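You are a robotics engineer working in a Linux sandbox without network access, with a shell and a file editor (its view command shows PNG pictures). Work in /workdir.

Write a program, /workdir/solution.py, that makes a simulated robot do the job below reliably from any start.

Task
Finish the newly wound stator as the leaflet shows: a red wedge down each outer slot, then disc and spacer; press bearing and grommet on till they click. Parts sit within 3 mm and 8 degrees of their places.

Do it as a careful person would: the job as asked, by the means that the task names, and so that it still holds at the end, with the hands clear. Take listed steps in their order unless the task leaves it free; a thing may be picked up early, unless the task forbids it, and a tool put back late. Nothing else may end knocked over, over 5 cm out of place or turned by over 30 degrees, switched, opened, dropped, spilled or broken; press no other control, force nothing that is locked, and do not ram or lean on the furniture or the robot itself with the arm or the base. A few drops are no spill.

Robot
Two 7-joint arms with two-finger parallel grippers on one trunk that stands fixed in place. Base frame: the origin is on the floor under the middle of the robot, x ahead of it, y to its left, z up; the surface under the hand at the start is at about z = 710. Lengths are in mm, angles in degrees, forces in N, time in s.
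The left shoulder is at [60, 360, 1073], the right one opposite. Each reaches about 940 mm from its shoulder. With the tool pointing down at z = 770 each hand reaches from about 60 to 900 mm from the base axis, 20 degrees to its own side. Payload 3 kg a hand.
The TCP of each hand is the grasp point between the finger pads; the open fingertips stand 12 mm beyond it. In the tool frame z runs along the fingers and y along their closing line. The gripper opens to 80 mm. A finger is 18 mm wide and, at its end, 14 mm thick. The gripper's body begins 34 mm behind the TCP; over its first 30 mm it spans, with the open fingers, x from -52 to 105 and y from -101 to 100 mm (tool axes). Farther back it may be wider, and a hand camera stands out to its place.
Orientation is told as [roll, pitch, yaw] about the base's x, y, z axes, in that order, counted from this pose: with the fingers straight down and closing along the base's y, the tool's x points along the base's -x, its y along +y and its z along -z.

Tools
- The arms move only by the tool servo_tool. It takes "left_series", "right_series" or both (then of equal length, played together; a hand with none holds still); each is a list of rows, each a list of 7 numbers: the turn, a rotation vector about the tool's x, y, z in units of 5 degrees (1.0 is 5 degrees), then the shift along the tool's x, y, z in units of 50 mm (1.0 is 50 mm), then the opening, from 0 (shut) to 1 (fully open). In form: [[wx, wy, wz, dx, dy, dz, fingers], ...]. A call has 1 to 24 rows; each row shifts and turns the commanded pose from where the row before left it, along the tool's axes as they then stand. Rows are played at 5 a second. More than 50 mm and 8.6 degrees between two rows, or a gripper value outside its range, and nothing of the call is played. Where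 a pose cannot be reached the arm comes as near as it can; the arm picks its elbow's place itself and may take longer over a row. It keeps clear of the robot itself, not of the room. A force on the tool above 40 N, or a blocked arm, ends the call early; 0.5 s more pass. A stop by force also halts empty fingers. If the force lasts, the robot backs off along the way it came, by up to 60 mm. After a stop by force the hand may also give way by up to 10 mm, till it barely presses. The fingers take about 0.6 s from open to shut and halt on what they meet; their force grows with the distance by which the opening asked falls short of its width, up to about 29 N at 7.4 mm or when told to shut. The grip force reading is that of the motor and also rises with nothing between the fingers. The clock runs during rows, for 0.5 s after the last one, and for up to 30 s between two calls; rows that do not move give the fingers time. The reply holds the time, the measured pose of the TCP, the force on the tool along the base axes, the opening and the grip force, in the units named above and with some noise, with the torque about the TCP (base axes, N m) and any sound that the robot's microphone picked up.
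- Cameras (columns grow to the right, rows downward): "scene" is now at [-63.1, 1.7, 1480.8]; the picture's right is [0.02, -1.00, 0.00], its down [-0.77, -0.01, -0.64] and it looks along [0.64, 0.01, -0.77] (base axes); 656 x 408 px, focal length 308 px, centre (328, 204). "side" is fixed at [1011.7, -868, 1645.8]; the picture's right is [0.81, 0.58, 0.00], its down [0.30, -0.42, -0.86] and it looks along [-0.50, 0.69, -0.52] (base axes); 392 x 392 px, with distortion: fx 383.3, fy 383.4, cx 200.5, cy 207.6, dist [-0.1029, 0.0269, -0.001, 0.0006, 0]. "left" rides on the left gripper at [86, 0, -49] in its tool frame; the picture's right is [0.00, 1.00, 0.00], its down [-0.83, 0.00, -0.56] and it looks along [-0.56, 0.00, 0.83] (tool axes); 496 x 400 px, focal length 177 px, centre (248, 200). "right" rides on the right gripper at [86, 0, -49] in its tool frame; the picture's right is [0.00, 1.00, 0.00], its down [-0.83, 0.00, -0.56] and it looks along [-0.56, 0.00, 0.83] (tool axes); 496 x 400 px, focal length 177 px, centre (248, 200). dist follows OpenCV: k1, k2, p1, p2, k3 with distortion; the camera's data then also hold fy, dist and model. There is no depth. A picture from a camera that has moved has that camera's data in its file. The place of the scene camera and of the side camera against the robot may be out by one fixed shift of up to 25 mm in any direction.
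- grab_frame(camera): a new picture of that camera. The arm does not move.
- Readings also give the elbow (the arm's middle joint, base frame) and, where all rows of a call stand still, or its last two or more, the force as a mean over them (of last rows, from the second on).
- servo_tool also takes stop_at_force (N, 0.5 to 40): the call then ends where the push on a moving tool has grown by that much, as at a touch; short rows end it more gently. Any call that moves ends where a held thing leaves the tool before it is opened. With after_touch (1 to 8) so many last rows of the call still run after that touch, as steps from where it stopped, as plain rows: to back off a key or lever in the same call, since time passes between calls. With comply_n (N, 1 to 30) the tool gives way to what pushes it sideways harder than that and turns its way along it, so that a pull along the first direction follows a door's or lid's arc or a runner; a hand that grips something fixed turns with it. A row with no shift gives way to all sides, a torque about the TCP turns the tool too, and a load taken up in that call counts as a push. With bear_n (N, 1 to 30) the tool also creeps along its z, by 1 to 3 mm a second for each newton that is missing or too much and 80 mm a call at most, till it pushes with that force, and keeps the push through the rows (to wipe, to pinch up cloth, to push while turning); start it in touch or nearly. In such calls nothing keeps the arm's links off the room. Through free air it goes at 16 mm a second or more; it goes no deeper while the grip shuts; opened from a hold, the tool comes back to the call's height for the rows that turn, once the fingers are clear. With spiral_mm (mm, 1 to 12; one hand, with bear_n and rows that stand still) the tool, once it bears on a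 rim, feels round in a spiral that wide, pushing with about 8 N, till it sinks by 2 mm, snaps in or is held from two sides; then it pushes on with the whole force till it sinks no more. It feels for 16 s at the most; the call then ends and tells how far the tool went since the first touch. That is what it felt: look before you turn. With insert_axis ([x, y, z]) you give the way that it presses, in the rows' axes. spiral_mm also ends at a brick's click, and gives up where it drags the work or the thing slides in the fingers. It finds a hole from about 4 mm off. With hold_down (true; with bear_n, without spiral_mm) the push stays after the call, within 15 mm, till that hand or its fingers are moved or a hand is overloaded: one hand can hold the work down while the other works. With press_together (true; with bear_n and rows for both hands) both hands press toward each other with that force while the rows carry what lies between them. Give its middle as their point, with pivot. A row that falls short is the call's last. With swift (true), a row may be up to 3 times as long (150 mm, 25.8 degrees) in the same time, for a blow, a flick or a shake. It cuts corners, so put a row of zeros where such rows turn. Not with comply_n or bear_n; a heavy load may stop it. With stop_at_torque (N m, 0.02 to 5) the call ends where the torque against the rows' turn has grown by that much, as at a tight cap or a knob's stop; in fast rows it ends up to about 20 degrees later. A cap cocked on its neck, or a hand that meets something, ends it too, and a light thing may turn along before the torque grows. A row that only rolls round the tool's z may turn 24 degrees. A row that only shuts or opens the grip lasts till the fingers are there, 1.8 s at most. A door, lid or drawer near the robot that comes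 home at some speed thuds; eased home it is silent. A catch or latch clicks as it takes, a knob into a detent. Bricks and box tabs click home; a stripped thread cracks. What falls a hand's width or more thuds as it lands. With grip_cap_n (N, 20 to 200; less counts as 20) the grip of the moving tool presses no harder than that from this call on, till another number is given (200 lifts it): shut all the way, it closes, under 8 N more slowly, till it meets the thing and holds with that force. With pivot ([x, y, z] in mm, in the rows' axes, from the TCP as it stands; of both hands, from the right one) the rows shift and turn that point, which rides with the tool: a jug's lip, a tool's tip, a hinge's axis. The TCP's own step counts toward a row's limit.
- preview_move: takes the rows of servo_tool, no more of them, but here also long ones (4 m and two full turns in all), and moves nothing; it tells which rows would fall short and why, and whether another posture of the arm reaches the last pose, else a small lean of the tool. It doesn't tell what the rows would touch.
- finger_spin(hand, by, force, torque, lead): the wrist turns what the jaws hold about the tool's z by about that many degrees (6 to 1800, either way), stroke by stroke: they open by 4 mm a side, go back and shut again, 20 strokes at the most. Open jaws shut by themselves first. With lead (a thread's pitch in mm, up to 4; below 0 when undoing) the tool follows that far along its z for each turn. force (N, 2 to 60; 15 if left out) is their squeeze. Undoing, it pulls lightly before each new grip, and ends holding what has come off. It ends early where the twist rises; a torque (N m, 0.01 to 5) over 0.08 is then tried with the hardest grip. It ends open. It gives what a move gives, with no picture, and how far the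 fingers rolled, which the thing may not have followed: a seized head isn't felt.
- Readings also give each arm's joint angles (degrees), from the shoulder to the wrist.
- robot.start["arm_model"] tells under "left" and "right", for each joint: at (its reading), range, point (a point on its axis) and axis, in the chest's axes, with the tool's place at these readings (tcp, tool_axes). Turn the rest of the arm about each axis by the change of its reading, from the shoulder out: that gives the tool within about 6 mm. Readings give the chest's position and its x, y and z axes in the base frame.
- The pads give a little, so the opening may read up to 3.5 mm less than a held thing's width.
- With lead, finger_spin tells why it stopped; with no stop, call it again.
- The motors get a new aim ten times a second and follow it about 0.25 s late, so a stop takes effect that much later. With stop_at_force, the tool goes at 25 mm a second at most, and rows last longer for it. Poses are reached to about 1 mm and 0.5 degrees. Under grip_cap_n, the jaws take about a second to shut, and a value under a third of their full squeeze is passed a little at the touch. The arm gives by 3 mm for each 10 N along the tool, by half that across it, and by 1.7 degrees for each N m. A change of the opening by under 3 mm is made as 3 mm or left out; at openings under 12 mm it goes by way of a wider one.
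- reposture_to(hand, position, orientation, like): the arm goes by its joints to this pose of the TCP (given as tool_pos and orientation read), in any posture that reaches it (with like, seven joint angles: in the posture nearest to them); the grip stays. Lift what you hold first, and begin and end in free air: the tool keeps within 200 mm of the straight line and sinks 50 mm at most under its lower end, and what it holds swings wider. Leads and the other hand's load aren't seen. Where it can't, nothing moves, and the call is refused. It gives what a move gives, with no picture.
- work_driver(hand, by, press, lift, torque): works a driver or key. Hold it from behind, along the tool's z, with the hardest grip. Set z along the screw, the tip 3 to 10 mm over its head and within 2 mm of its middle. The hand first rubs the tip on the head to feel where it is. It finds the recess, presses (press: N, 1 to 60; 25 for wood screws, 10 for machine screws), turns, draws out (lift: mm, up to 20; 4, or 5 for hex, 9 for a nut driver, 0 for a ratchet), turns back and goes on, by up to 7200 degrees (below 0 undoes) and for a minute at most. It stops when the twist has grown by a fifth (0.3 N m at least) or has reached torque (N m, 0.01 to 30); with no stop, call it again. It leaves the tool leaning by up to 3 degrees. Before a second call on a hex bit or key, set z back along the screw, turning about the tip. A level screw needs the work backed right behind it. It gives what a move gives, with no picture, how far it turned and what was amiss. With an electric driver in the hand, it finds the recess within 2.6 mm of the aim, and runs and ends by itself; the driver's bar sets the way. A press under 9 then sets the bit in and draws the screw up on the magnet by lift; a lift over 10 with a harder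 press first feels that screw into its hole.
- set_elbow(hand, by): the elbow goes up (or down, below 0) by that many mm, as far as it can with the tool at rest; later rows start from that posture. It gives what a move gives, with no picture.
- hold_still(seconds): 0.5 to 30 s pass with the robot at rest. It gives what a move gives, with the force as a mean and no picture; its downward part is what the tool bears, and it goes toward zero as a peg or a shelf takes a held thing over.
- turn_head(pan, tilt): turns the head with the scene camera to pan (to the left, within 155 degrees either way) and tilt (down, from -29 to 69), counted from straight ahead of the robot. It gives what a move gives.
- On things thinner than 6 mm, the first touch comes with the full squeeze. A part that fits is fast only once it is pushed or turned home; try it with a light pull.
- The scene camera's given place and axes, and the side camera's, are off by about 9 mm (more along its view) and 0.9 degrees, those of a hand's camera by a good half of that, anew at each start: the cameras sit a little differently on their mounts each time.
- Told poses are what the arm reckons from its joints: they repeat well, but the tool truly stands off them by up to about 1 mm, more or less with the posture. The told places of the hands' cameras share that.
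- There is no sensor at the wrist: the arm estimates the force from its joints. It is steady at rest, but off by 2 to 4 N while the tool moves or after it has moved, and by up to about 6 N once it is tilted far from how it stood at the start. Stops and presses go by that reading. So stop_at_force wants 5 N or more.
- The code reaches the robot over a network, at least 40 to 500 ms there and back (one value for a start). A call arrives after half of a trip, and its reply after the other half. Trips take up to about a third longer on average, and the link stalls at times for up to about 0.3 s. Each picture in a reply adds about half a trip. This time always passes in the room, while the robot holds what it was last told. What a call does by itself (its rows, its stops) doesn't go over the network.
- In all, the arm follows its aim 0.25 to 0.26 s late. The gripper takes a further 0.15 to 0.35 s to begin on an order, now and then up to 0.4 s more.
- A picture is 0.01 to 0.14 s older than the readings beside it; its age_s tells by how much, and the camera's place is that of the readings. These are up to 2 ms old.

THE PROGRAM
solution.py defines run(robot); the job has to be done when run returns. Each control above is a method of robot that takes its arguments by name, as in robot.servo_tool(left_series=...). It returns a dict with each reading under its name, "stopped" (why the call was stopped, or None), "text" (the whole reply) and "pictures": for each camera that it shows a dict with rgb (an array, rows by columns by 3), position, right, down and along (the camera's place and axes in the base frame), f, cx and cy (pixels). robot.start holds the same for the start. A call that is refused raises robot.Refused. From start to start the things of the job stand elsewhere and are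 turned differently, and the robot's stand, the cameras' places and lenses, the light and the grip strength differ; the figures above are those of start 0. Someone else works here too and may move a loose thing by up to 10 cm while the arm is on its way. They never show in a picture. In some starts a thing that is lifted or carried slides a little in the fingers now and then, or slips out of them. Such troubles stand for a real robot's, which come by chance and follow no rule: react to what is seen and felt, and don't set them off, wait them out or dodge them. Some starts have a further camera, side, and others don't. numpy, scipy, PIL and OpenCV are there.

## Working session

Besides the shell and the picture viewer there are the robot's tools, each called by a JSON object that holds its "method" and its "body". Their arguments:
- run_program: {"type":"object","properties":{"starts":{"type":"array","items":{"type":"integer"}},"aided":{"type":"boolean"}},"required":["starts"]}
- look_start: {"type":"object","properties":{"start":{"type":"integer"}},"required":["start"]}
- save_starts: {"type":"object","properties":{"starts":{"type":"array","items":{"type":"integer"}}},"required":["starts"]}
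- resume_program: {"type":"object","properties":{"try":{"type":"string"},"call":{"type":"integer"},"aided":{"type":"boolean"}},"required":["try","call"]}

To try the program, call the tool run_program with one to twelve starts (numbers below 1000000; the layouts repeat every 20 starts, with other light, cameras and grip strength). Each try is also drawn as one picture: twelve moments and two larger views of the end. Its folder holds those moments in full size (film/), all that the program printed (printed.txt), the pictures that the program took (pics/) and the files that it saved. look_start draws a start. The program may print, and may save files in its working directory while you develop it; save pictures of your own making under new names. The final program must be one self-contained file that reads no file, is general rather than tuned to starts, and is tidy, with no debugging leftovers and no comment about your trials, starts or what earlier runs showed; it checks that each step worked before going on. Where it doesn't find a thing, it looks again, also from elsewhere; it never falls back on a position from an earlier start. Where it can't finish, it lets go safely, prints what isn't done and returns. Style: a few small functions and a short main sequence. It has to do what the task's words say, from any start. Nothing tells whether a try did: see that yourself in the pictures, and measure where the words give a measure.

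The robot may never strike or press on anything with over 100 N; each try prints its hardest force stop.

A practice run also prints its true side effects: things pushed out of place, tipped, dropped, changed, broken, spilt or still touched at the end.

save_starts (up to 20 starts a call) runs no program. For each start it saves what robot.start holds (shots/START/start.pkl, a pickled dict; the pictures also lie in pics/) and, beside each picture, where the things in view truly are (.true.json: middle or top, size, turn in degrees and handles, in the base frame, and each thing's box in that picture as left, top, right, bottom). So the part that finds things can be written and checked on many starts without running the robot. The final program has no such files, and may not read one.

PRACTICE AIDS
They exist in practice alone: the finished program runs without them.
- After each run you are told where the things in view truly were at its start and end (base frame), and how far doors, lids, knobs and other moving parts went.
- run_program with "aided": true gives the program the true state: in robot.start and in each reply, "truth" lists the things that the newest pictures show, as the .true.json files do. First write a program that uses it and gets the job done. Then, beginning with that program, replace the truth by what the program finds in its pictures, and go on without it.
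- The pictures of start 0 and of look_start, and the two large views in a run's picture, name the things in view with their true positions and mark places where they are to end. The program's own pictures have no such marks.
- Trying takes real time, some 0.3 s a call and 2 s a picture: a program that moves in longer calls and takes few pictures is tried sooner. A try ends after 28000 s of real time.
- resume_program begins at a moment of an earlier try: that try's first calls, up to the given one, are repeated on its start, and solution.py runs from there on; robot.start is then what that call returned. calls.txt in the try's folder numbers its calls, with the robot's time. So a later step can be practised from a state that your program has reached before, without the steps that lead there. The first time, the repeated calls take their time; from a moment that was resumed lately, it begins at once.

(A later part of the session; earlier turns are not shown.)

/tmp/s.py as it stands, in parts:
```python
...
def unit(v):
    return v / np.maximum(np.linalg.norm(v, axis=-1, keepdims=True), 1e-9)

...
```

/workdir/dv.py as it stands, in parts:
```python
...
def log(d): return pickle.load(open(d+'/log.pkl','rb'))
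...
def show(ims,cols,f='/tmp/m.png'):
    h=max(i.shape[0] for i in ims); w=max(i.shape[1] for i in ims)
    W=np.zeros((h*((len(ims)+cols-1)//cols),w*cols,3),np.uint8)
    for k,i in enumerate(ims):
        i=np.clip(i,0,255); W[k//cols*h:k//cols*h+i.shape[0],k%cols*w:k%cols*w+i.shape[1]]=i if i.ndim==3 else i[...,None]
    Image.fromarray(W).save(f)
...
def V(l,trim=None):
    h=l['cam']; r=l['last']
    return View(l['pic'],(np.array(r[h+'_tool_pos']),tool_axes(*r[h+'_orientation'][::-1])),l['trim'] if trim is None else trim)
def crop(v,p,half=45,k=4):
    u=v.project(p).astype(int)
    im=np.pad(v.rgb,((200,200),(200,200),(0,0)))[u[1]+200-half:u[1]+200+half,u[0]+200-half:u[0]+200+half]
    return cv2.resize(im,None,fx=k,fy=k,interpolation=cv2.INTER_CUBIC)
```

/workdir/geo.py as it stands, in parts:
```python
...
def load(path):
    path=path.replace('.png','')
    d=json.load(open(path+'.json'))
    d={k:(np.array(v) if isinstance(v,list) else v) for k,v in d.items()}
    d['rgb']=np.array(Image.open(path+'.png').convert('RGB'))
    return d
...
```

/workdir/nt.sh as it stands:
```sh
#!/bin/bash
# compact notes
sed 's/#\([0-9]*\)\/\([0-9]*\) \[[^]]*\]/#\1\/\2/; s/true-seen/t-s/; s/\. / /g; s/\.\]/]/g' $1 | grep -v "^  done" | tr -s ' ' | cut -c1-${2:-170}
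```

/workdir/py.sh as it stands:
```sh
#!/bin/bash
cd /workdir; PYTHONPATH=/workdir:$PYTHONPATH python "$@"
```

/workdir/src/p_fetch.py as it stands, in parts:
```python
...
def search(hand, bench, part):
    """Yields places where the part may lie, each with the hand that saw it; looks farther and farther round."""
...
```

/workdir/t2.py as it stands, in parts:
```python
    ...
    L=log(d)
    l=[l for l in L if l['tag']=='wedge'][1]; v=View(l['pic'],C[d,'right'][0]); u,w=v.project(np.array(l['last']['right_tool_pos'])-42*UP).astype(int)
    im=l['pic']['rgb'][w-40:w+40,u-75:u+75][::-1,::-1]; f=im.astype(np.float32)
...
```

View /tmp/m.png

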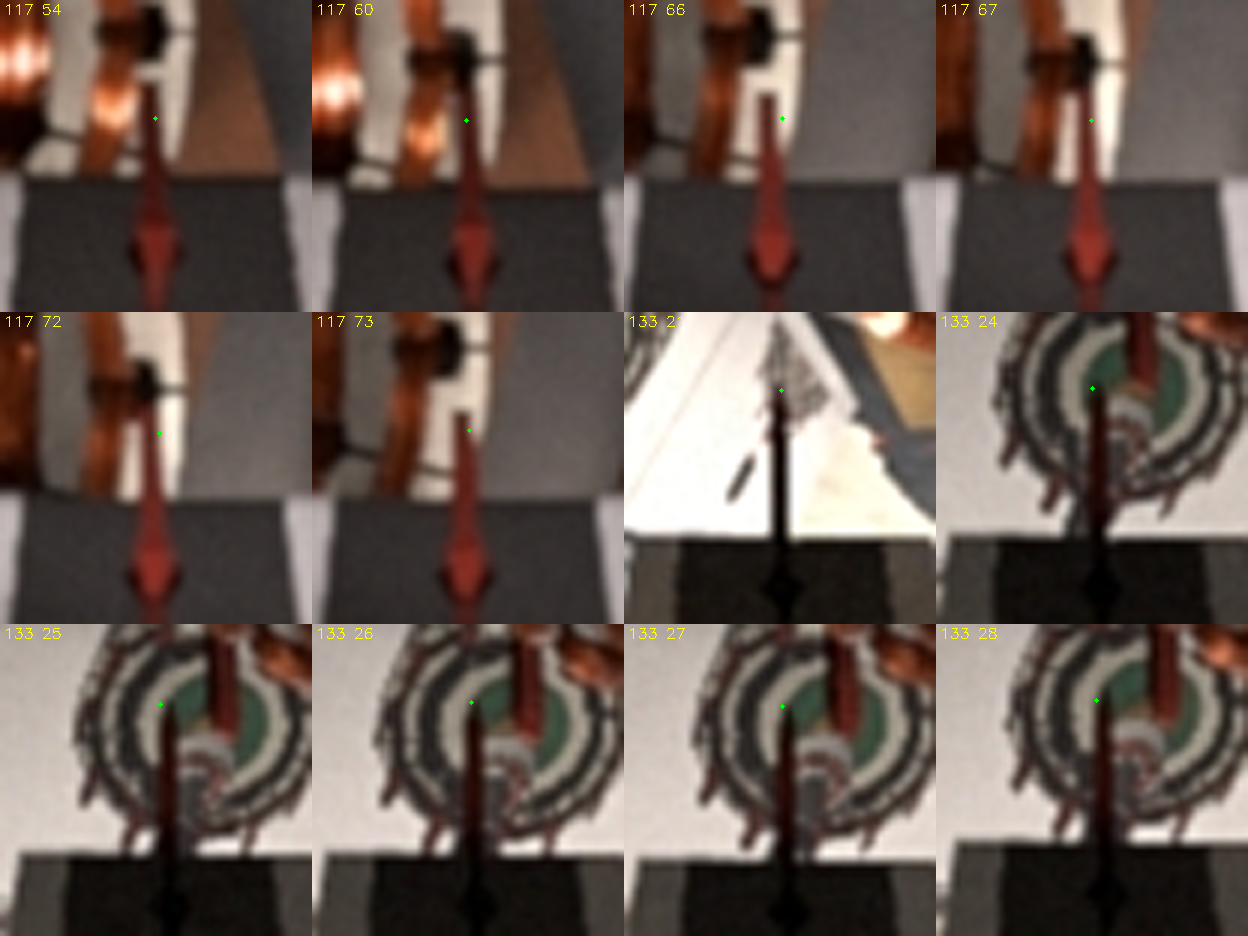

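```bash
cd /workdir; cat > t21.py <<'EOF'
import glob,re,numpy as np
np.set_printoptions(suppress=True,precision=1,linewidth=200)
def vec(s): return np.array([float(x) for x in s.split()])
R=[]
for f in sorted(glob.glob('runs/02[3-8]_*/notes.txt')):
    first=False
    for l in open(f):
        if l.startswith('take'): first=True
        m=re.match(r'\s+slid \[([^\]]*)\] #(\d+)/(\d+) \[[^\]]*\] true-seen \[([^\]]*)\] tilt (\S+)',l)
        if m and first:
            s,e=vec(m[1]),vec(m[4]); R.append((f.split('/')[1],int(m[3]),s,e,float(m[5]),l))
        if ' slot ' in l: first=False
print(len(R))
S=np.array([r[2] for r in R]); E=np.array([r[3] for r in R])
applied=S.copy(); applied[np.abs(S[:,2])<4,2]=0
T=S+E
print('true-nominal rms',np.sqrt(np.median(T**2,0))*1.48,'true-seen',np.sqrt(np.median(E**2,0))*1.48)
for r,t in zip(R,T):
    if abs(t[0])>1.6 or abs(t[2])>2.2 or abs(r[2][0])>1.6 or abs(r[2][2])>3 or r[4]>2: print(r[0],r[1],'seen',r[2],'true',t,'tilt',r[4],re.findall(r'held (\S+)',r[5]))
EOF
python t21.py; grep -c "slot .* 0 5 " runs/02[3-8]_*/notes.txt | awk -F: '{s+=$2} END{print s}';  grep -h "slot .* 0 5 " runs/02[3-8]_*/notes.txt | grep -c held
```

```text
321
true-nominal rms [0.9 0.4 0.9] true-seen [1.  0.4 1.8]
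023_start13 28 seen [0.  0.1 2.8] true [-2.2  0.2  0.2] tilt 1.0 ['0.66']
023_start13 34 seen [-0.   0.4  0.7] true [ 2.1 -0.2 -1.3] tilt 1.0 ['0.89']
024_start11 32 seen [-0.   0.2  1.2] true [ 1.7  0.  -1.1] tilt 0.0 ['0.96']
024_start15 24 seen [0.  0.  1.1] true [-1.9  0.2  1.1] tilt 0.0 ['0.93']
024_start15 40 seen [-0.  -0.2  3.2] true [-0.3  0.7  0.3] tilt 0.0 ['0.74']
024_start17 21 seen [ 0.  -0.1  2.2] true [ 2.2 -0.2 -0.2] tilt 1.0 ['0.83']
025_start21 27 seen [-0.   0.1  3.4] true [0.  0.2 1. ] tilt 1.0 ['0.85']
025_start23 25 seen [-0.   0.2  1.1] true [ 1.8  0.2 -1.8] tilt 1.0 ['0.89']
025_start23 34 seen [-0.   0.5  2. ] true [ 2.   0.5 -0.7] tilt 0.0 ['0.85']
025_start32 30 seen [ 0.  -0.1  2.9] true [-2.3  0.2  0.8] tilt 0.0 ['0.9']
025_start34 24 seen [-0.   0.3  0.5] true [ 1.9 -0.2 -1. ] tilt 0.0 ['0.88']
025_start34 36 seen [0.  0.1 2.9] true [ 2.8  0.4 -0.2] tilt 0.0 ['0.75']
025_start34 42 seen [ 0.   0.2 -0.7] true [ 2.9  0.1 -1.6] tilt 0.0 ['0.75']
025_start34 57 seen [0.3 0.1 0. ] true [ 1.6  0.2 -2.4] tilt 0.0 ['0.81', '0.79']
025_start36 30 seen [0.  0.3 1.2] true [ 2.   0.3 -0.4] tilt 0.0 ['0.94']
025_start36 42 seen [0.  0.2 3.1] true [-1.2  0.1  0.8] tilt 0.0 ['0.89']
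025_start36 61 seen [0.9 0.  0. ] true [ 0.9  0.2 -3.2] tilt 0.0 ['0.92']
025_start36 67 seen [-0.4 -0.1 -0. ] true [ 0.7  0.7 -2.7] tilt 0.0 ['0.94', '0.94']
026_start21 62 seen [ 2.1  0.2 -0. ] true [0.3 0.1 0. ] tilt 0.0 ['0.88']
026_start32 27 seen [ 0.  -0.1  3.6] true [-1.1 -0.4  1.1] tilt 1.0 ['0.88']
026_start32 55 seen [ 1.9  0.3 -0. ] true [ 0.3  0.3 -0.8] tilt 1.0 ['0.89']
026_start34 31 seen [-0.   0.1  2.4] true [ 1.9 -0.5  0.3] tilt 0.0 ['0.66']
026_start38 21 seen [0.  0.  3.1] true [-1.5  0.8 -0.5] tilt 1.0 ['0.67']
026_start38 24 seen [-0.   0.3  3.2] true [-0.9  0.1  0.5] tilt 1.0 ['0.86']
026_start38 36 seen [0.  0.2 1.3] true [ 1.9  0.3 -2. ] tilt 1.0 ['0.85']
028_start110 21 seen [-0.   0.3  3.8] true [-1.6  0.2  0. ] tilt 1.0 ['0.8']
028_start110 27 seen [-0.   0.1  2.9] true [-1.7 -0.7  0.1] tilt 1.0 ['0.84']
028_start111 21 seen [-0.   0.3  2.4] true [1.8 0.3 0. ] tilt 0.0 ['0.87']
028_start111 24 seen [-0.   0.1  3.3] true [0.8 0.1 0.4] tilt 0.0 ['0.84']
028_start111 33 seen [0.  0.6 2.8] true [-1.9  0.4  0.7] tilt 1.0 ['0.81']
028_start112 36 seen [0.  0.4 2.5] true [ 1.7  0.6 -0.8] tilt 0.0 ['0.74']
028_start112 58 seen [ 2.7 -0.3  0. ] true [ 0.1  0.3 -0.5] tilt 1.0 ['0.81']
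028_start113 24 seen [-0.  -0.3  0.3] true [ 1.2  0.7 -2.7] tilt 0.0 ['0.89']
028_start114 24 seen [0.  0.4 3.5] true [ 0.9  0.3 -0.2] tilt 1.0 ['0.93']
028_start114 27 seen [0.  0.1 3.6] true [0.8 0.1 1.2] tilt 0.0 ['0.76']
028_start117 21 seen [0.  0.1 1.8] true [ 1.9  0.  -1.2] tilt 0.0 ['0.77']
028_start117 66 seen [ 3.   0.2 -0. ] true [0.  1.5 0.4] tilt 0.0 ['0.81']
028_start127 54 seen [-0.3 -0.2 -0. ] true [-1.  -1.1 -3. ] tilt 0.0 ['0.92', '0.92']
028_start133 24 seen [0.  0.4 4.6] true [-0.1 -0.3  0.7] tilt 1.0 ['0.91']
290
25
```

```bash
cd /workdir; ls runs | cut -c1-3 | uniq -c | tr '\n' ' '; echo; grep -H "slid " runs/01*/notes.txt runs/02[0-2]*/notes.txt 2>/dev/null | wc -l; cat > t22.py <<'EOF'
from dv import *
import re
# true pose of the held wedge in the tool frame at each look over a slot, against the median of its kind
rows=[]
for d in sorted(glob.glob('runs/0[12]*')):
    try: L=log(d)
    except Exception: continue
    for i,l in enumerate(L):
        h=l['cam']; r=l['last']
        if not l['truth'] or not 0.5<r[h+'_grip_width']<3.5: continue
        v=V(l); T=[t for t in l['truth'] if 'red wedge' in t['name']]
        if not T: continue
        t=min(T,key=lambda t:np.linalg.norm(t['centre']-v.tool[0]))
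        dl=np.array(t['centre'])-v.tool[0]
        if np.linalg.norm(dl)>45: continue
        pitch=np.degrees(np.arcsin(v.tool[1][2,0]))
        fw=unit(v.tool[1][:,0]*[1,1,0])
        rows.append((d[5:],i,round(pitch),dl@fw,dl[2],t['tilt']))
pickle.dump(rows,open('/tmp/rows.pkl','wb'))
for sgn in (-1,1):
    R=[r for r in rows if abs(r[2]-30*sgn)<3]
    m=np.median([r[3:5] for r in R],0); print(sgn,len(R),m)
    last=None
    for r in R:
        e=np.array(r[3:5])-m
        if (abs(e[0])>3 or abs(e[1])>2.4 or r[5]>2) and (last is None or last[0]!=r[0] or r[1]-last[1]>1): print(r[0],r[1],e.round(1),r[5])
        if (abs(e[0])>3 or abs(e[1])>2.4 or r[5]>2): last=r
EOF
./py.sh t22.py
```

```text
      1 002       1 003       1 004       1 005       1 006       1 007       1 008       1 009       1 010       1 011       1 012      12 013       1 014       6 015       6 016       3 017       3 018       3 019       3 020       1 021       1 022       2 023       4 024       8 025       6 026      10 027      12 028 
179Traceback (most recent call last):
  File "/workdir/t22.py", line 11, in <module>
    v=V(l); T=[t for t in l['truth'] if 'red wedge' in t['name']]
  File "/workdir/dv.py", line 21, in V
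    return View(l['pic'],(np.array(r[h+'_tool_pos']),tool_axes(*r[h+'_orientation'][::-1])),l['trim'] if trim is None else trim)
                                                                                            ~^^^^^^^^
KeyError: 'trim'
```

```bash
cd /workdir; sed -i "s/v=V(l); T=/v=V(l,np.zeros(6)); T=/; s/if not l\['truth'\] or/if not l.get('truth') or/" t22.py; ./py.sh t22.py
```

```text
-1 397 [ -7.21 -13.7 ]
014_start0 63 [  1.9 -11.3] 1
025_start34 36 [-3.2  0.4] 0
025_start34 43 [-3.1 -2.2] 0
025_start36 35 [-3.3 -0.4] 0
026_start38 36 [-2.3 -2.5] 1
028_start113 24 [-1.1 -2.6] 0
028_start113 26 [-0.6 -2.5] 1
028_start113 28 [-1.3 -2.5] 1
028_start116 32 [3.4 2.1] 0
028_start116 35 [3.4 2.2] 0
1 371 [  6.65 -13.8 ]
024_start17 53 [-0.8 -2.4] 0
025_start34 57 [-1.8 -2.8] 0
025_start36 61 [-0.4 -3.1] 0
028_start127 54 [ 0.8 -2.7] 0
```

```bash
cd /workdir; cat > t23.py <<'EOF'
import glob,re,numpy as np
np.set_printoptions(suppress=True,precision=2,linewidth=200)
def vec(s): return np.array([float(x) for x in s.split()])
W=[]
for f in sorted(glob.glob('runs/02[5-8]_*/notes.txt')):
    cur=None
    for l in open(f):
        if l.startswith('take'): cur=dict(run=f.split('/')[1],slid=None,tries=[],take=re.search(r'true-seen \[([^\]]*)\]',l)); W.append(cur)
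        m=re.match(r'\s+slid \[([^\]]*)\]',l)
        if m and cur and not cur['tries']: cur['slid']=vec(m[1])
        m=re.match(r'\s+slot (\S+) (\d+) (\d) depth (\S+) \[([^\]]*)\]',l)
        if m and cur: cur['angle']=int(m[1]); cur['tries'].append((int(m[2]),float(m[4]),vec(m[5])))
W=[w for w in W if w['tries']]
for w in W: w['n']=w['tries'][-1][0]
def st(tag,S): 
    n=np.array([w['n'] for w in S]); print(tag,len(S),'first %.2f'%np.mean(n==0),'hist',np.bincount(np.minimum(n,8)))
far=[w for w in W if abs(w['angle'])<90]; near=[w for w in W if abs(w['angle'])>90]
for tag,S in (('far',far),('near',near)):
    st(tag,S); st(' nofit',[w for w in S if w['slid'] is None] or S)
    F=[w for w in S if w['slid'] is not None]
    for lo,hi in ((-9,-0.7),(-0.7,0),(0,0.7),(0.7,1.5),(1.5,9)):
        G=[w for w in F if lo<w['slid'][0]<=hi]
        if G and tag=='near': st('  width %s..%s'%(lo,hi),G)
    for lo,hi in ((-9,-0.15),(-0.15,0.15),(0.15,0.35),(0.35,9)):
        G=[w for w in F if lo<w['slid'][1]<=hi]
        if G: st('  thick %s..%s'%(lo,hi),G)
    print(' mean slid',np.mean([w['slid'] for w in F],0))
for a in (-15,-45,-75,15,45,75,-165,-135,-105,165,135,105):
    S=[w for w in W if w['angle']==a]; st(a,S)
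    ok=[w['tries'][-1][2][:2] for w in S if w['tries'][-1][1]>4.5]
    print('     end err',np.mean(ok,0),np.std(ok,0),'slid',np.mean([w['slid'] for w in S if w['slid'] is not None],0))
EOF
python t23.py
```

```text
far 158 first 0.78 hist [124  18   6   0   4   1   0   0   5]
 nofit 25 first 0.88 hist [22  2  1]
  thick -9..-0.15 8 first 0.75 hist [6 0 0 0 1 1]
  thick -0.15..0.15 64 first 0.83 hist [53  6  3  0  0  0  0  0  2]
  thick 0.15..0.35 41 first 0.73 hist [30  6  2  0  1  0  0  0  2]
  thick 0.35..9 20 first 0.65 hist [13  4  0  0  2  0  0  0  1]
 mean slid [0.   0.15 1.8 ]
near 130 first 0.88 hist [114   5   6   2   0   0   1   0   2]
 nofit 130 first 0.88 hist [114   5   6   2   0   0   1   0   2]
  width -9..-0.7 4 first 0.75 hist [3 0 1]
  width -0.7..0 19 first 0.89 hist [17  1  0  1]
  width 0..0.7 72 first 0.93 hist [67  4  1]
  width 0.7..1.5 31 first 0.84 hist [26  0  4  0  0  0  1]
  width 1.5..9 4 first 0.25 hist [1 0 0 1 0 0 0 0 2]
  thick -9..-0.15 27 first 0.74 hist [20  3  3  0  0  0  0  0  1]
  thick -0.15..0.15 48 first 0.94 hist [45  0  2  0  0  0  1]
  thick 0.15..0.35 28 first 0.86 hist [24  1  1  1  0  0  0  0  1]
  thick 0.35..9 27 first 0.93 hist [25  1  0  1]
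 mean slid [0.48 0.09 0.  ]
-15 26 first 0.88 hist [23  3]
     end err [-0.12  0.05] [0.43 0.24] slid [0.   0.17 1.84]
-45 26 first 0.73 hist [19  4  0  0  2  0  0  0  1]
     end err [0.06 0.22] [0.49 0.25] slid [0.   0.2  2.12]
-75 25 first 0.88 hist [22  2  1]
     end err [0.16 0.08] [0.44 0.21] slid [0.   0.09 2.35]
15 26 first 0.69 hist [18  3  2  0  0  1  0  0  2]
     end err [-0.06 -0.28] [0.32 0.26] slid [0.   0.13 1.43]
45 30 first 0.77 hist [23  3  2  0  0  0  0  0  2]
     end err [0.04 0.01] [0.37 0.48] slid [0.   0.16 2.04]
75 25 first 0.76 hist [19  3  1  0  2]
     end err [ 0.06 -0.17] [0.4  0.22] slid [0.   0.13 1.13]
-165 22 first 0.86 hist [19  2  1]
     end err [0.17 0.19] [0.33 0.24] slid [0.4  0.07 0.  ]
-135 21 first 0.95 hist [20  0  0  1]
     end err [0.04 0.14] [0.41 0.24] slid [0.27 0.13 0.  ]
-105 22 first 0.95 hist [21  1]
     end err [0.24 0.13] [0.32 0.32] slid [0.39 0.08 0.  ]
165 22 first 0.86 hist [19  0  1  0  0  0  1  0  1]
     end err [ 0.22 -0.1 ] [0.46 0.3 ] slid [0.76 0.1  0.  ]
135 21 first 1.00 hist [21]
     end err [ 0.27 -0.15] [0.3 0.3] slid [0.56 0.1  0.  ]
105 22 first 0.64 hist [14  2  4  1  0  0  0  0  1]
     end err [ 0.18 -0.  ] [0.57 0.32] slid [0.48 0.08 0.  ]
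```

```bash
cd /workdir; cat >> t23.py <<'EOF'
print()
for w in W:
    if w['n']>=4: print(w['run'],w['angle'],w['n'],w['slid'],[t[1] for t in w['tries']][:14])
import pickle
rows=pickle.load(open('/tmp/rows.pkl','rb'))
for run in ('028_start117','028_start133'):
    print(run,[(round(float(r[3])),round(float(r[4])),r[5]) for r in rows if r[0]==run][-26:])
print([(r[1],round(float(r[3])),round(float(r[4])),r[5]) for r in rows if r[0]=='014_start0'])
EOF
python t23.py | sed -n '/^$/,$p'; grep -n "#[0-9]*/6[2-4] " -A2 runs/014_start0/notes.txt | cut -c1-200 | head
```

```text
025_start21 45 23 [-0.   0.2  2.7] [-3.2, 1.1, 1.3, -2.4, 1.2, 1.3, 1.2, 0.9, 1.2, 1.2, -4.1, 1.5, 1.2, 0.4]
025_start32 15 23 [0.  0.1 1.1] [-1.2, 0.5, 0.8, 0.6, 0.4, -5.1, 0.9, 0.9, 0.6, 0.7, -5.1, 0.5, 0.9, -5.4]
025_start34 -45 4 [-0.   0.3  0.5] [0.7, -1.0, -1.2, -0.6, 8.3]
025_start36 15 9 [0.  0.3 1.2] [-0.1, -0.2, 0.6, 0.1, 0.0, -0.1, 0.4, 0.2, 0.8, 8.3]
025_start38 45 23 [0.  0.1 0.8] [0.0, 0.4, -0.2, 0.2, 0.4, -5.2, 0.1, -4.5, 0.3, 0.3, -4.8, 0.2, -4.8, -0.7]
028_start112 75 4 [0.  0.4 2.5] [-1.1, 1.1, -0.5, -1.2, 8.2]
028_start112 165 21 [ 2.7 -0.3  0. ] [0.3, 0.4, 0.4, 0.3, 0.4, 0.6, 0.3, 0.3, 0.1, -1.6, 0.2, -1.7, 1.1, 0.4]
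028_start113 -45 4 [-0.  -0.3  0.3] [-1.9, -1.7, -1.6, -2.0, 7.7]
028_start113 75 4 [0.  0.6 0.1] [0.3, 2.8, 3.8, -0.1, -0.1, 7.4]
028_start116 15 5 [ 0.  -0.2  1.4] [1.8, 1.8, 1.9, 1.9, 1.8, 1.7, 1.5, 1.5, 1.5, 7.5]
028_start117 165 6 [1.5 0.1 0. ] [0.7, 0.6, 0.5, 0.2, -0.3, 1.3, 7.9]
028_start117 105 23 [ 3.   0.2 -0. ] [0.1, 0.3, 0.2, 0.3, -2.2, 0.5, 0.4, 0.4, 0.4, -2.7, -2.6, -2.5, -3.2, -0.1]
028_start133 -45 23 [0.  0.4 4.6] [-2.3, 3.3, 3.3, 4.3, 4.0, 3.0, 4.3, 3.3, 3.2, -4.0, 3.6, 3.3, -4.2, -1.4]
028_start117 [(7, -14, 0), (6, -13, 1), (6, -13, 0), (6, -13, 0), (6, -13, 0), (6, -14, 0), (6, -14, 0), (6, -14, 1), (7, -14, 0), (7, -14, 0), (7, -14, 0), (6, -14, 0), (7, -13, 0), (6, -14, 0), (7, -14, 0), (7, -14, 1), (6, -14, 0), (6, -14, 0), (7, -14, 0), (6, -15, 0), (7, -14, 0), (6, -14, 0), (6, -15, 0), (6, -15, 0), (7, -15, 0), (6, -15, 1)]
028_start133 [(-8, -13, 0), (-7, -13, 1), (-7, -13, 1), (-8, -14, 1), (-8, -14, 1), (-8, -13, 0), (-7, -14, 0), (-7, -13, 0), (-7, -14, 0), (-8, -14, 1), (-7, -13, 1), (-7, -14, 0), (-7, -13, 0), (-7, -13, 0), (-8, -14, 1), (-8, -14, 0), (-8, -14, 0), (-7, -13, 1), (-7, -14, 1), (-8, -13, 0), (-8, -13, 1), (-7, -13, 1), (-7, -13, 1), (-8, -14, 1), (-7, -13, 1)]
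[(11, -5, -13, 0), (12, -5, -14, 0), (16, -7, -13, 1), (20, -6, -14, 0), (24, -6, -14, 0), (25, -6, -13, 0), (41, -6, -13, 0), (45, -6, -14, 0), (46, -6, -14, 0), (47, -6, -13, 0), (51, -6, -14, 0), (55, -6, -14, 0), (59, -7, -12, 0), (63, -5, -25, 1)]grep: runs/014_start0/notes.txt: No such file or directory
```

```bash
cd /workdir; for d in runs/02[3-8]_*; do [ -f $d/notes.txt ] || continue; ./nt.sh $d/notes.txt 200 | sed -n '/survey grommet/,$p' | grep -B3 "^ held" | awk -v d=${d#runs/} '/inspect/{o=$(NF-1)} /down/{dn=$0} /grip/{g=$2} /held/{print d, "pitch",o, "grip",g, substr($0,1,110)}' | sed -E 's/#[0-9/]+//; s/\[ ?[0-9]{3}\.?[0-9]? .*$//'; done
```

```text
023_start10 pitch -0.3, grip 14.5  held [ 2.1 -0.4 -1.8]  t-s [-0.3 0.3 -0.2] tilt 0 score -0.01 [ 0.4 -5.6 56.7] 14.5 
023_start13 pitch 0.0, grip 14.0  held [ 1.1 0.8 -1.6]  t-s [ 0 0.1 -1.9] tilt 1 score -0.09 [-2 6.3 56.6] 14.0 
023_start13 pitch 0.0, grip 14.0  held [ 0.7 0.4 -1.8]  t-s [ 0.2 0.1 -2.3] tilt 1 score 0.53 [-1.5 1.1 57 ] 20.7 
023_start13 pitch 0.0, grip 14.0  held [ 1.4 -1.2 -0.9]  t-s [-0.2 -0 -1.1] tilt 0 score -0.06 [-0.2 6.6 56.6] 14.0 
023_start13 pitch 0.0, grip 14.0  held [ 1.6 0.3 -1 ]  t-s [ 0.2 -0.7 -1.2] tilt 0 score 0.55 [-1.9 1.5 56.9] 21.4 
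024_start11 pitch 0.0, grip 13.6  held [ 0.3 0.1 -0.6]  t-s [ 0.1 -0.6 0.5] tilt 0 score -0.16 [-1.8 10.6 56 ] 13.6 
024_start15 pitch 0.1, grip 13.8  held [ 3.3 -0.1 1.7]  t-s [-2.2 0.4 0.2] tilt 0 score -0.13 [-10.3 9.3 55.3] 13.8 
024_start17 pitch 0.1, grip 14.2  held [ 3.5 -0.6 0.7]  t-s [-0.5 0.5 -0.6] tilt 0 score -0.13 [ 25.1 -12.6 49.6] 14.2 
025_start23 pitch 0.1, grip 13.8  held [ 1.6 -1 -1 ]  t-s [-0.4 0.3 0.1] tilt 0 score 0.01 [ 0.5 5.1 56.8] 13.8 
025_start26 pitch -0.1, grip 14.2  held [ 1.7 -0.1 -1 ]  t-s [-0 -0 0.4] tilt 0 score -0.10 [ 0.1 6.8 56.6] 14.2 
025_start27 pitch -0.2, grip 13.6  held [ 0.7 -0.4 -0.7]  t-s [-1.1 -0.2 -0.3] tilt 0 score -0.11 [-2.4 13.6 55.3] 13.6 
025_start36 pitch 0.1, grip 13.0  held [2 0 1.4]  t-s [-0.9 0.7 -0.6] tilt 1 score -0.12 [-10.4 4 55.9] 13.0 
026_start21 pitch 0.1, grip 13.4  held [ 0.8 0.9 -0.5]  t-s [-0.9 -0.3 -1.8] tilt 1 score -0.09 [-3.1 6.7 56.5] 13.3 
026_start24 pitch 15.2, grip 13.8  held [ 0.8 -0.1 -1.2]  t-s [-1.5 -0.1 0.6] tilt 0 score -0.10 [-2 8.8 56.3] 13.8 
026_start25 pitch 0.1, grip 14.0  held [ 0.7 0.3 -0.7]  t-s [-1.6 0.1 -0.2] tilt 0 score -0.06 [ 2.2 7.3 56.5] 14.0 
026_start32 pitch -0.1, grip 12.5  held [ 3.1 0.2 -2 ]  t-s [-1.1 -0.2 -1 ] tilt 1 score -0.07 [-3.9 9.5 56.1] 12.5 
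026_start34 pitch 0.1, grip 13.9  held [ 2.6 -0.3 -1.7]  t-s [-0.7 -0.2 0.3] tilt 1 score 0.03 [ 0.7 -6.6 56.6] 13.9 
026_start38 pitch 0.0, grip 13.9  held [3.2 0.1 0.9]  t-s [-0.2 -0.1 -1.6] tilt 1 score -0.22 [ 3.3 -6.6 56.5] 13.9 
028_start110 pitch -0.2, grip 12.9  held [-0.1 -0.2 -0.8]  t-s [-0.5 -0.4 -1.1] tilt 0 score -0.13 [-2.3 12.6 55.5] 12.9 
028_start111 pitch -0.2, grip 12.9  held [ 1.5 -0 -1 ]  t-s [-1.4 0.7 0.4] tilt 1 score -0.17 [-2.9 13.6 55.3] 12.9 
028_start112 pitch 0.0, grip 12.9  held [-0.4 -0.2 -0.4]  t-s [-0.7 -0.5 0.7] tilt 0 score -0.12 [ 0.5 15.5 54.8] 12.9 
028_start113 pitch 0.1, grip 12.6  held [0.6 0.5 0.1]  t-s [-1.1 0.3 -1.9] tilt 0 score -0.17 [ 3.1 -3.5 56.8] 12.2 
028_start114 pitch -0.2, grip 14.0  held [ 0.3 -0.1 -0.4]  t-s [-0.8 0.6 0.5] tilt 0 score -0.12 [-1.5 11.6 55.8] 14.0 
028_start115 pitch 0.2, grip 14.7  held [ 3.6 0.3 -2.3]  t-s [-0.2 0.8 0.1] tilt 1 score -0.08 [-2.4 4.3 56.8] 14.7 
028_start116 pitch 0.0, grip 14.3  held [ 3.2 -0 -2.6]  t-s [-0.5 -0.7 -0.7] tilt 1 score -0.07 [-2.7 5.7 56.7] 14.2 
028_start118 pitch 0.1, grip 13.0  held [ 0.5 -0.4 -0.6]  t-s [-0.8 1 1.1] tilt 0 score -0.02 [ 1.4 -7.2 56.5] 13.0 
028_start119 pitch 14.7, grip 13.7  held [-1.4 0.1 -3 ]  t-s [-0.3 -0 -3.8] tilt 5 score 0.32 [-11.2 2.7 55.8] 17.1 
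028_start127 pitch -0.1, grip 13.3  held [ 0.2 0.1 -2.6]  t-s [-1 -0.9 -3 ] tilt 0 score 0.45 [-0.1 -0 57 ] 20.3 
```

```bash
cd /workdir; cat > t24.py <<'EOF'
from dv import *
L=log('runs/028_start119'); ims=[]
for i in (104,105,111,112,113,118,119,120):
    l=L[i]; v=V(l)
    T=[t for t in l['truth'] if 'grommet' in t['name']]
    c=np.array(T[0]['centre']) if T else np.array([610,-83,728.])
    print(i,T and (T[0]['centre'],T[0]['tilt']))
    im=crop(v,c,52,3).copy(); cv2.putText(im,f'{i}',(3,14),0,0.5,(255,255,0),1); ims.append(im)
show(ims,4)
C=pickle.load(open('runs/028_start119/calls.pkl','rb'))
for n,k,kw,r in C:
    if 409<n<420: print(n,k,kw,r['time_s'],r['right_tool_pos'],r['right_grip_width'],r['right_finger_force'],r['stopped'] and r['stopped'][:50])
EOF
./py.sh t24.py
```

```text
104 ([596.0, -98.0, 725.0], 0)
105 ([565.0, 1.0, 857.0], 5)
111 ([610.0, -83.0, 728.0], 112)
112 ([610.0, -83.0, 728.0], 112)
113 ([610.0, -83.0, 728.0], 112)
118 ([610.0, -83.0, 728.0], 112)
119 ([610.0, -83.0, 728.0], 112)
120 ([610.0, -83.0, 728.0], 112)
410 servo_tool {'stop_at_force': 8} 572.0 [598.1, -99.9, 754.3] 34.0 0.0 None
411 servo_tool {'stop_at_force': 5} 574.4 [598.9, -100.3, 739.1] 34.0 0.0 None
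412 servo_tool {} 576.1 [598.9, -100.3, 739.2] 13.7 28.1 None
413 servo_tool {} 577.3 [598.4, -100.1, 763.0] 12.8 27.7 None
414 servo_tool {} 579.8 [569.2, 1.0, 874.3] 17.1 28.5 None
416 servo_tool {} 580.7 [562.9, -5.5, 873.1] 0.0 21.3 stopped in row 1 (right hand): the held thing left
417 servo_tool {} 582.4 [563.0, -5.4, 873.0] 7.9 0.0 None
418 servo_tool {} 583.9 [564.4, -0.6, 870.4] 0.0 22.1 None
419 servo_tool {'stop_at_force': 5} 584.8 [564.6, 0.4, 865.4] 0.0 22.3 None
```

View /tmp/m.png

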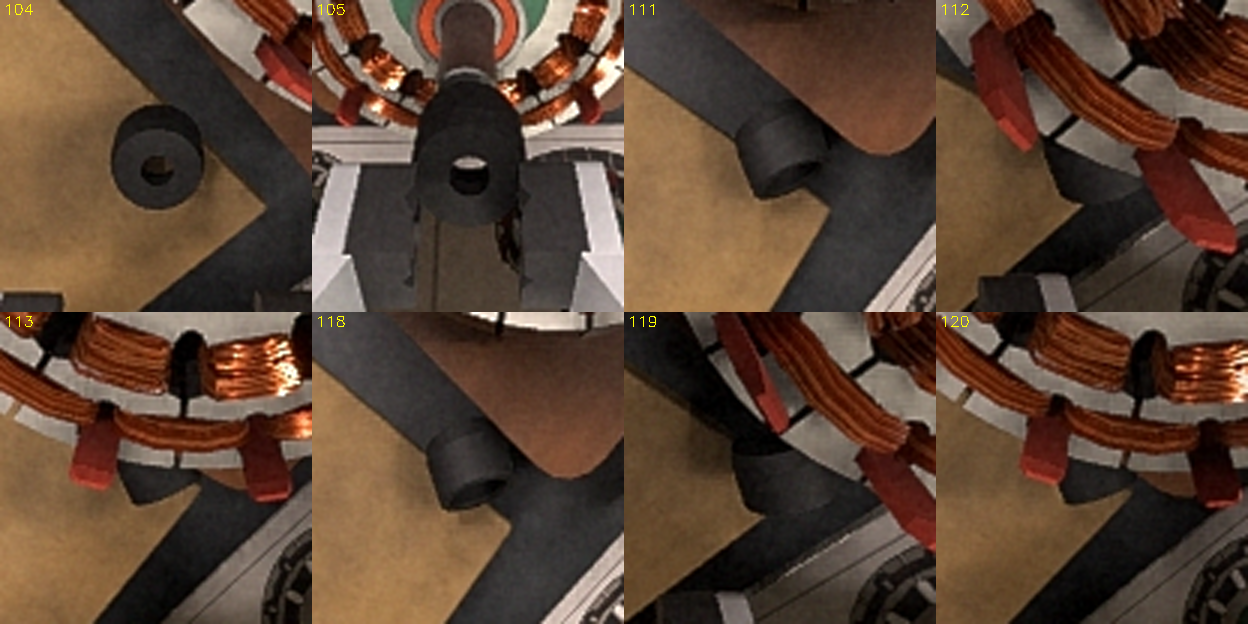

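```bash
cd /workdir; cat > t25.py <<'EOF'
from dv import *
import os
for d in sorted(glob.glob('runs/0[12]*')):
    if not os.path.exists(d+'/calls.pkl'): continue
    C=pickle.load(open(d+'/calls.pkl','rb'))
    for j,(n,k,kw,r) in enumerate(C):
        if 'held thing left' in r['text']:
            h='left' if 'left hand' in r['stopped'] else 'right'
            g=j-1
            while g>0 and C[g][3][h+'_finger_force']>10: g-=1
            g+=1
            print(d[5:],n,h,'width',C[j-1][3][h+'_grip_width'],'since grip %.1f s'%(r['time_s']-C[g][3]['time_s']),'calls',j-g,'grip at',C[g][3][h+'_tool_pos'],'lost at',r[h+'_tool_pos'],r['stopped'][:18])
EOF
./py.sh t25.py; python - <<'EOF'
import pickle,glob
for d in sorted(glob.glob('/workdir/runs/02[3-8]*/calls.pkl')):
    C=pickle.load(open(d,'rb'))
    for n,k,kw,r in C:
        for l in r['text'].split('\n'):
            if l.startswith('heard') and 'thud' in l: print(d.split('/')[-2],n,l[:90])
EOF
```

```text
015_start2 62 right width 1.2 since grip 2.7 s calls 2 grip at [509.7, -142.5, 757.1] lost at [559.9, -92.3, 850.3] stopped in row 6 (
017_start6 228 right width 1.5 since grip 3.5 s calls 2 grip at [519.7, -332.8, 749.0] lost at [515.9, -260.4, 849.6] stopped in row 6 (
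018_start2 106 right width 33.6 since grip 16.4 s calls 5 grip at [632.8, -157.3, 732.2] lost at [569.6, 1.3, 843.8] stopped in row 2 (
023_start13 521 right width 33.9 since grip 3.7 s calls 2 grip at [513.2, -273.1, 732.8] lost at [513.6, -231.4, 870.1] stopped in row 5 (
025_start27 73 left width 1.6 since grip 3.5 s calls 2 grip at [457.0, -102.1, 748.1] lost at [543.5, -9.9, 869.7] stopped in row 9 (
025_start32 73 left width 1.6 since grip 3.3 s calls 2 grip at [555.7, -202.0, 748.9] lost at [633.4, -118.5, 869.2] stopped in row 8 (
028_start119 416 right width 17.1 since grip 4.6 s calls 3 grip at [598.9, -100.3, 739.2] lost at [562.9, -5.5, 873.1] stopped in row 1 (
023_start13 521 heard: thud
025_start27 73 heard: thud
025_start32 73 heard: thud
```

```bash
cd /workdir; for d in runs/028_start11{0,1,2,3,4,5} runs/028_start127; do echo $d; ./nt.sh $d/notes.txt 200 | sed -n '/survey grommet/,$p' | sed -n '/^ held/,$p' | grep -v "^ held" | cut -c1-100 | sed -E 's/#[0-9/]+//' | head -12; done; for d in runs/028_start11{0,1,2}; do ./nt.sh $d/notes.txt 200 | sed -n '/survey disc/,/survey bearing/p' | grep -E "grip|lowered|seat|felt" | cut -c1-110| sed -E 's/#[0-9/]+//' ; done
```

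```text
runs/028_start110
 lowered  t-s [-0.4 0.3 -0.8] tilt 0 [ 0.2 0.3 829.3] 21.4 settle 4
 felt 0 0 [ 0.6 0.4 843.8]
 bear 14 [0.7 0.4 1.1] [-1.4, -5.5, 13.7]
 bear 20 [0.9 0.5 0.9] [-3.5, -7.6, 19.7]
 ['heard: snap']
 bear 25 [1 0.3 0.2] [-4.3, -9.6, 26.4]
runs/028_start111
 lowered  t-s [-1.7 1.2 0.3] tilt 0 [ 0.3 -0.1 837.2] 21.6 settle 1
 spiral  t-s [-1.9 0.3 0.2] tilt 1 [ -0.3 -1.1 828.3] 21.6 
 felt 0 0 [ 0.1 0.2 844 ]
 bear 14 [0.2 0.4 1.2] [-2.1, -4.0, 13.0]
 ['heard: snap']
 bear 20 [0 0.7 0.3] [-4.0, -6.3, 21.3]
runs/028_start112
 lowered  t-s [-0.1 0 0.6] tilt 0 [ -0.2 -0 827.9] 21.6 settle 0
 felt 0 0 [ 0.2 0.5 843.3]
 bear 14 [0.5 0.6 0.6] [-5.3, -4.2, 15.2]
 bear 20 [0.6 0.6 0.4] [-4.9, -5.2, 20.6]
 ['heard: snap']
runs/028_start113
 lowered  t-s [-1.2 -0.5 -3.1] tilt 0 [ 0.5 0.1 831.6] 20.2 settle 0
 felt 0 0 [ -0.7 0.3 843.7]
 bear 14 [-0.4 0.3 1 ] [-5.3, -6.8, 14.0]
 ['heard: snap']
 bear 20 [-0.5 0.5 -0.1] [-7.3, -7.6, 19.9]
runs/028_start114
 lowered  t-s [-0.9 0.3 0.6] tilt 0 [ -0 -0 828.9] 21.6 settle 3
 felt 0 0 [ 0.1 -0.3 843.6]
 bear 14 [ 0.3 -0.2 0.8] [-5.9, -4.2, 13.1]
 ['heard: snap']
 bear 20 [ 0.2 -0 -0.3] [-8.2, -5.9, 20.8]
runs/028_start115
 lowered  t-s [-0.3 0 -0.3] tilt 1 [ 0.3 0.5 828.8] 21.9 settle 2
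 felt 0 0 [ -0.1 0.2 843.7]
 bear 14 [0.4 0.1 1 ] [-2.2, -2.8, 14.9]
 bear 20 [0.5 0.1 0.9] [-1.0, -3.8, 19.1]
 ['heard: snap']
 bear 25 [ 0.2 -0.3 -0.3] [-6.8, -5.3, 26.7]
runs/028_start127
 lowered  t-s [-0.6 -0.7 -3.1] tilt 0 [ 0.5 -0.3 831.6] 20.6 settle 2
 felt 0 0 [ -0.6 -0.6 843.2]
 ['heard: snap']
 bear 14 [-0.9 -0.6 -0.5] [-3.4, 2.0, 13.7]
 grip 25.6 [ 0.3 -0 12.8]
 lowered  t-s [-0.7 -0.9 0.4] tilt 0 [ -0.3 -0.2 787.6] 25.6 settle 3
 seat  t-s [-0.5 -0.9 0.1] tilt 0 ['0.31 0.19', '0.05 0.18', '-0.08 -0.13'] face 72
 felt 0 17.5 [ -0.2 0.2 792.6]
 grip 27.6 [ 0.8 -0 15.2]
 lowered  t-s [-0.8 -0.5 0.4] tilt 1 [ 0 -0.3 784.6] 27.6 settle 0
 seat  t-s [-0.6 -1.3 0.6] tilt 0 ['0.34 0.23', '0.33 0.23', '-0.03 0.03'] face 76
 felt 0 17.5 [ -0.6 -0.2 792.7]
 grip 25.8 [ 0.3 -0 13.1]
 lowered  t-s [-0.7 -0.2 0.9] tilt 1 [ 0.2 0.2 786.1] 25.8 settle 0
 seat  t-s [ 0.1 0.3 -0.5] tilt 0 ['0.38 0.16', '0.05 0.15', '-0.30 -0.06'] face 82
 felt 0 17.5 [ 0.1 0.2 793 ]
 grip 27.7 [-0.1 -0 12.8]
 lowered  t-s [-0.6 -0.3 0.1] tilt 0 [ -0 -0.5 786.9] 27.7 settle 8
 seat  t-s [-1.4 -0.5 1.1] tilt 0 ['0.40 0.25', '0.22 0.07', '-0.36 0.02'] face 82
 felt 0 17.5 [ 0.2 -0.3 793.4]
 grip 25.5 [-0.5 0 13.6]
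 lowered  t-s [-0.9 -0.1 -0.1] tilt 0 [ -0.3 0.3 786.1] 25.5 settle 1
 seat  t-s [-1.6 0.5 0.4] tilt 0 ['0.28 0.19', '0.07 0.18', '-0.29 -0.11'] face 77
 felt 0 17.5 [ -0.1 -0.3 793.3]
 grip 27.7 [-0.4 0 12.7]
 lowered  t-s [-1.2 0.5 -0.2] tilt 0 [ 0.3 0 788.2] 27.7 settle 0
 seat  t-s [-0 0.2 -0.4] tilt 0 ['0.28 0.25', '0.28 0.25', '-0.07 0.04'] face 75
 felt 0 17.5 [ 0.5 -0.7 792.2]
```

```bash
cd /workdir; cat > t26.py <<'EOF'
import glob,re,numpy as np
np.set_printoptions(suppress=True,precision=1,linewidth=200)
def vec(s): return np.array([float(x) for x in s.split()])
for f in sorted(glob.glob('runs/02[3-8]_*/notes.txt')):
    part=None; o=[]
    for l in open(f):
        m=re.match(r' inspect (\w+)',l)
        if m: part=m[1]
        m=re.match(r' held \[([^\]]*)\] .*true-seen \[([^\]]*)\] tilt (\S+)',l)
        if m: o.append('%s %.1f'%(part[:2],(vec(m[1])+vec(m[2]))[2]))
        m=re.match(r' lowered .*true-seen \[([^\]]*)\] tilt (\S+)',l)
        if m: o[-1]+='/%.1f'%vec(m[1])[2]
    if o: print(f.split('/')[1],' | '.join(o))
EOF
python t26.py
```

```text
023_start10 di -0.4/-0.0 | sp -0.9/-0.7 | be -0.2/0.3 | gr -2.0/-0.3
023_start13 di -0.2/0.2 | sp -1.3/-1.1 | be -1.6/-0.8 | gr -3.5/-2.1 | gr -4.1/-2.2 | gr -2.0/-0.7 | gr -2.2/-0.7
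024_start11 di -0.2/-0.4 | sp -0.7/0.1 | be -0.9/0.5 | gr -0.1/0.1
024_start15 di 0.5/-0.1 | sp -0.9/-0.2 | be 0.4/1.1 | gr 1.9/0.6
024_start17 di -0.5/-0.2 | sp -1.2/-0.8 | be 1.5/1.4 | gr 0.1/-0.7
025_start23 di -0.9/-1.2 | sp -0.7/0.2 | be -0.1/0.9 | gr -0.9/-0.4
025_start26 di 0.2/0.8 | sp -3.7/-1.3 | be 1.0/1.6 | gr -0.6/0.5
025_start27 di 1.5/0.7 | sp -1.0/-0.1 | be -1.4/-0.1 | gr -1.0/0.5
025_start36 di -1.1/-1.4 | sp -2.8/-1.7 | be 0.7/0.8 | gr 0.8/-0.8
026_start21 di 0.1/-0.2 | sp 0.1/0.9 | be -2.0/-1.0 | gr -2.3/-0.9
026_start24 di -0.2/0.1 | sp 0.7/0.0 | be 0.7/1.7 | gr -0.6/0.3
026_start25 di -1.4/-0.4 | sp -1.1/-0.4 | be 2.0/1.8 | gr -0.9/-0.1
026_start32 di -0.9/-0.2 | sp -0.9/-1.1 | be -0.3/0.3 | gr -3.0/-0.8
026_start34 di -0.3/0.5 | sp -2.1/-1.2 | be -0.1/0.3 | gr -1.4/0.5
026_start38 di 1.0/0.4 | sp -1.4/-0.9 | be -3.2/-2.1 | gr -0.7/-0.5
028_start110 di -0.3/0.4 | sp 0.0/0.4 | be -0.6/-0.2 | gr -1.9/-0.8
028_start111 di 0.6/0.9 | sp -0.3/0.1 | be -3.8/-1.6 | gr -0.6/0.3
028_start112 di -1.0/-0.1 | sp -1.1/-0.2 | be -0.5/0.7 | gr 0.3/0.6
028_start113 di -1.3/-0.2 | sp -1.5/-0.4 | be 0.3/0.9 | gr -1.8/-3.1
028_start114 di -1.9/-0.2 | sp -0.4/-0.4 | be -0.2/0.4 | gr 0.1/0.6
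028_start115 di -1.1/-0.6 | sp -2.4/-1.7 | be -1.0/0.3 | gr -2.2/-0.3
028_start116 di -1.5/-1.4 | sp 1.2/0.9 | be -1.9/0.1 | gr -3.3/-0.7
028_start118 di -0.2/-1.0 | sp -0.4/-0.6 | be -1.1/0.5 | gr 0.5/0.7
028_start119 di -0.6/-0.1 | sp 0.0/0.1 | be -0.8/0.4 | gr -6.8
028_start127 di -1.6/-0.6 | sp -2.8/-2.1 | be -1.3/-0.8 | gr -5.6/-3.1
```

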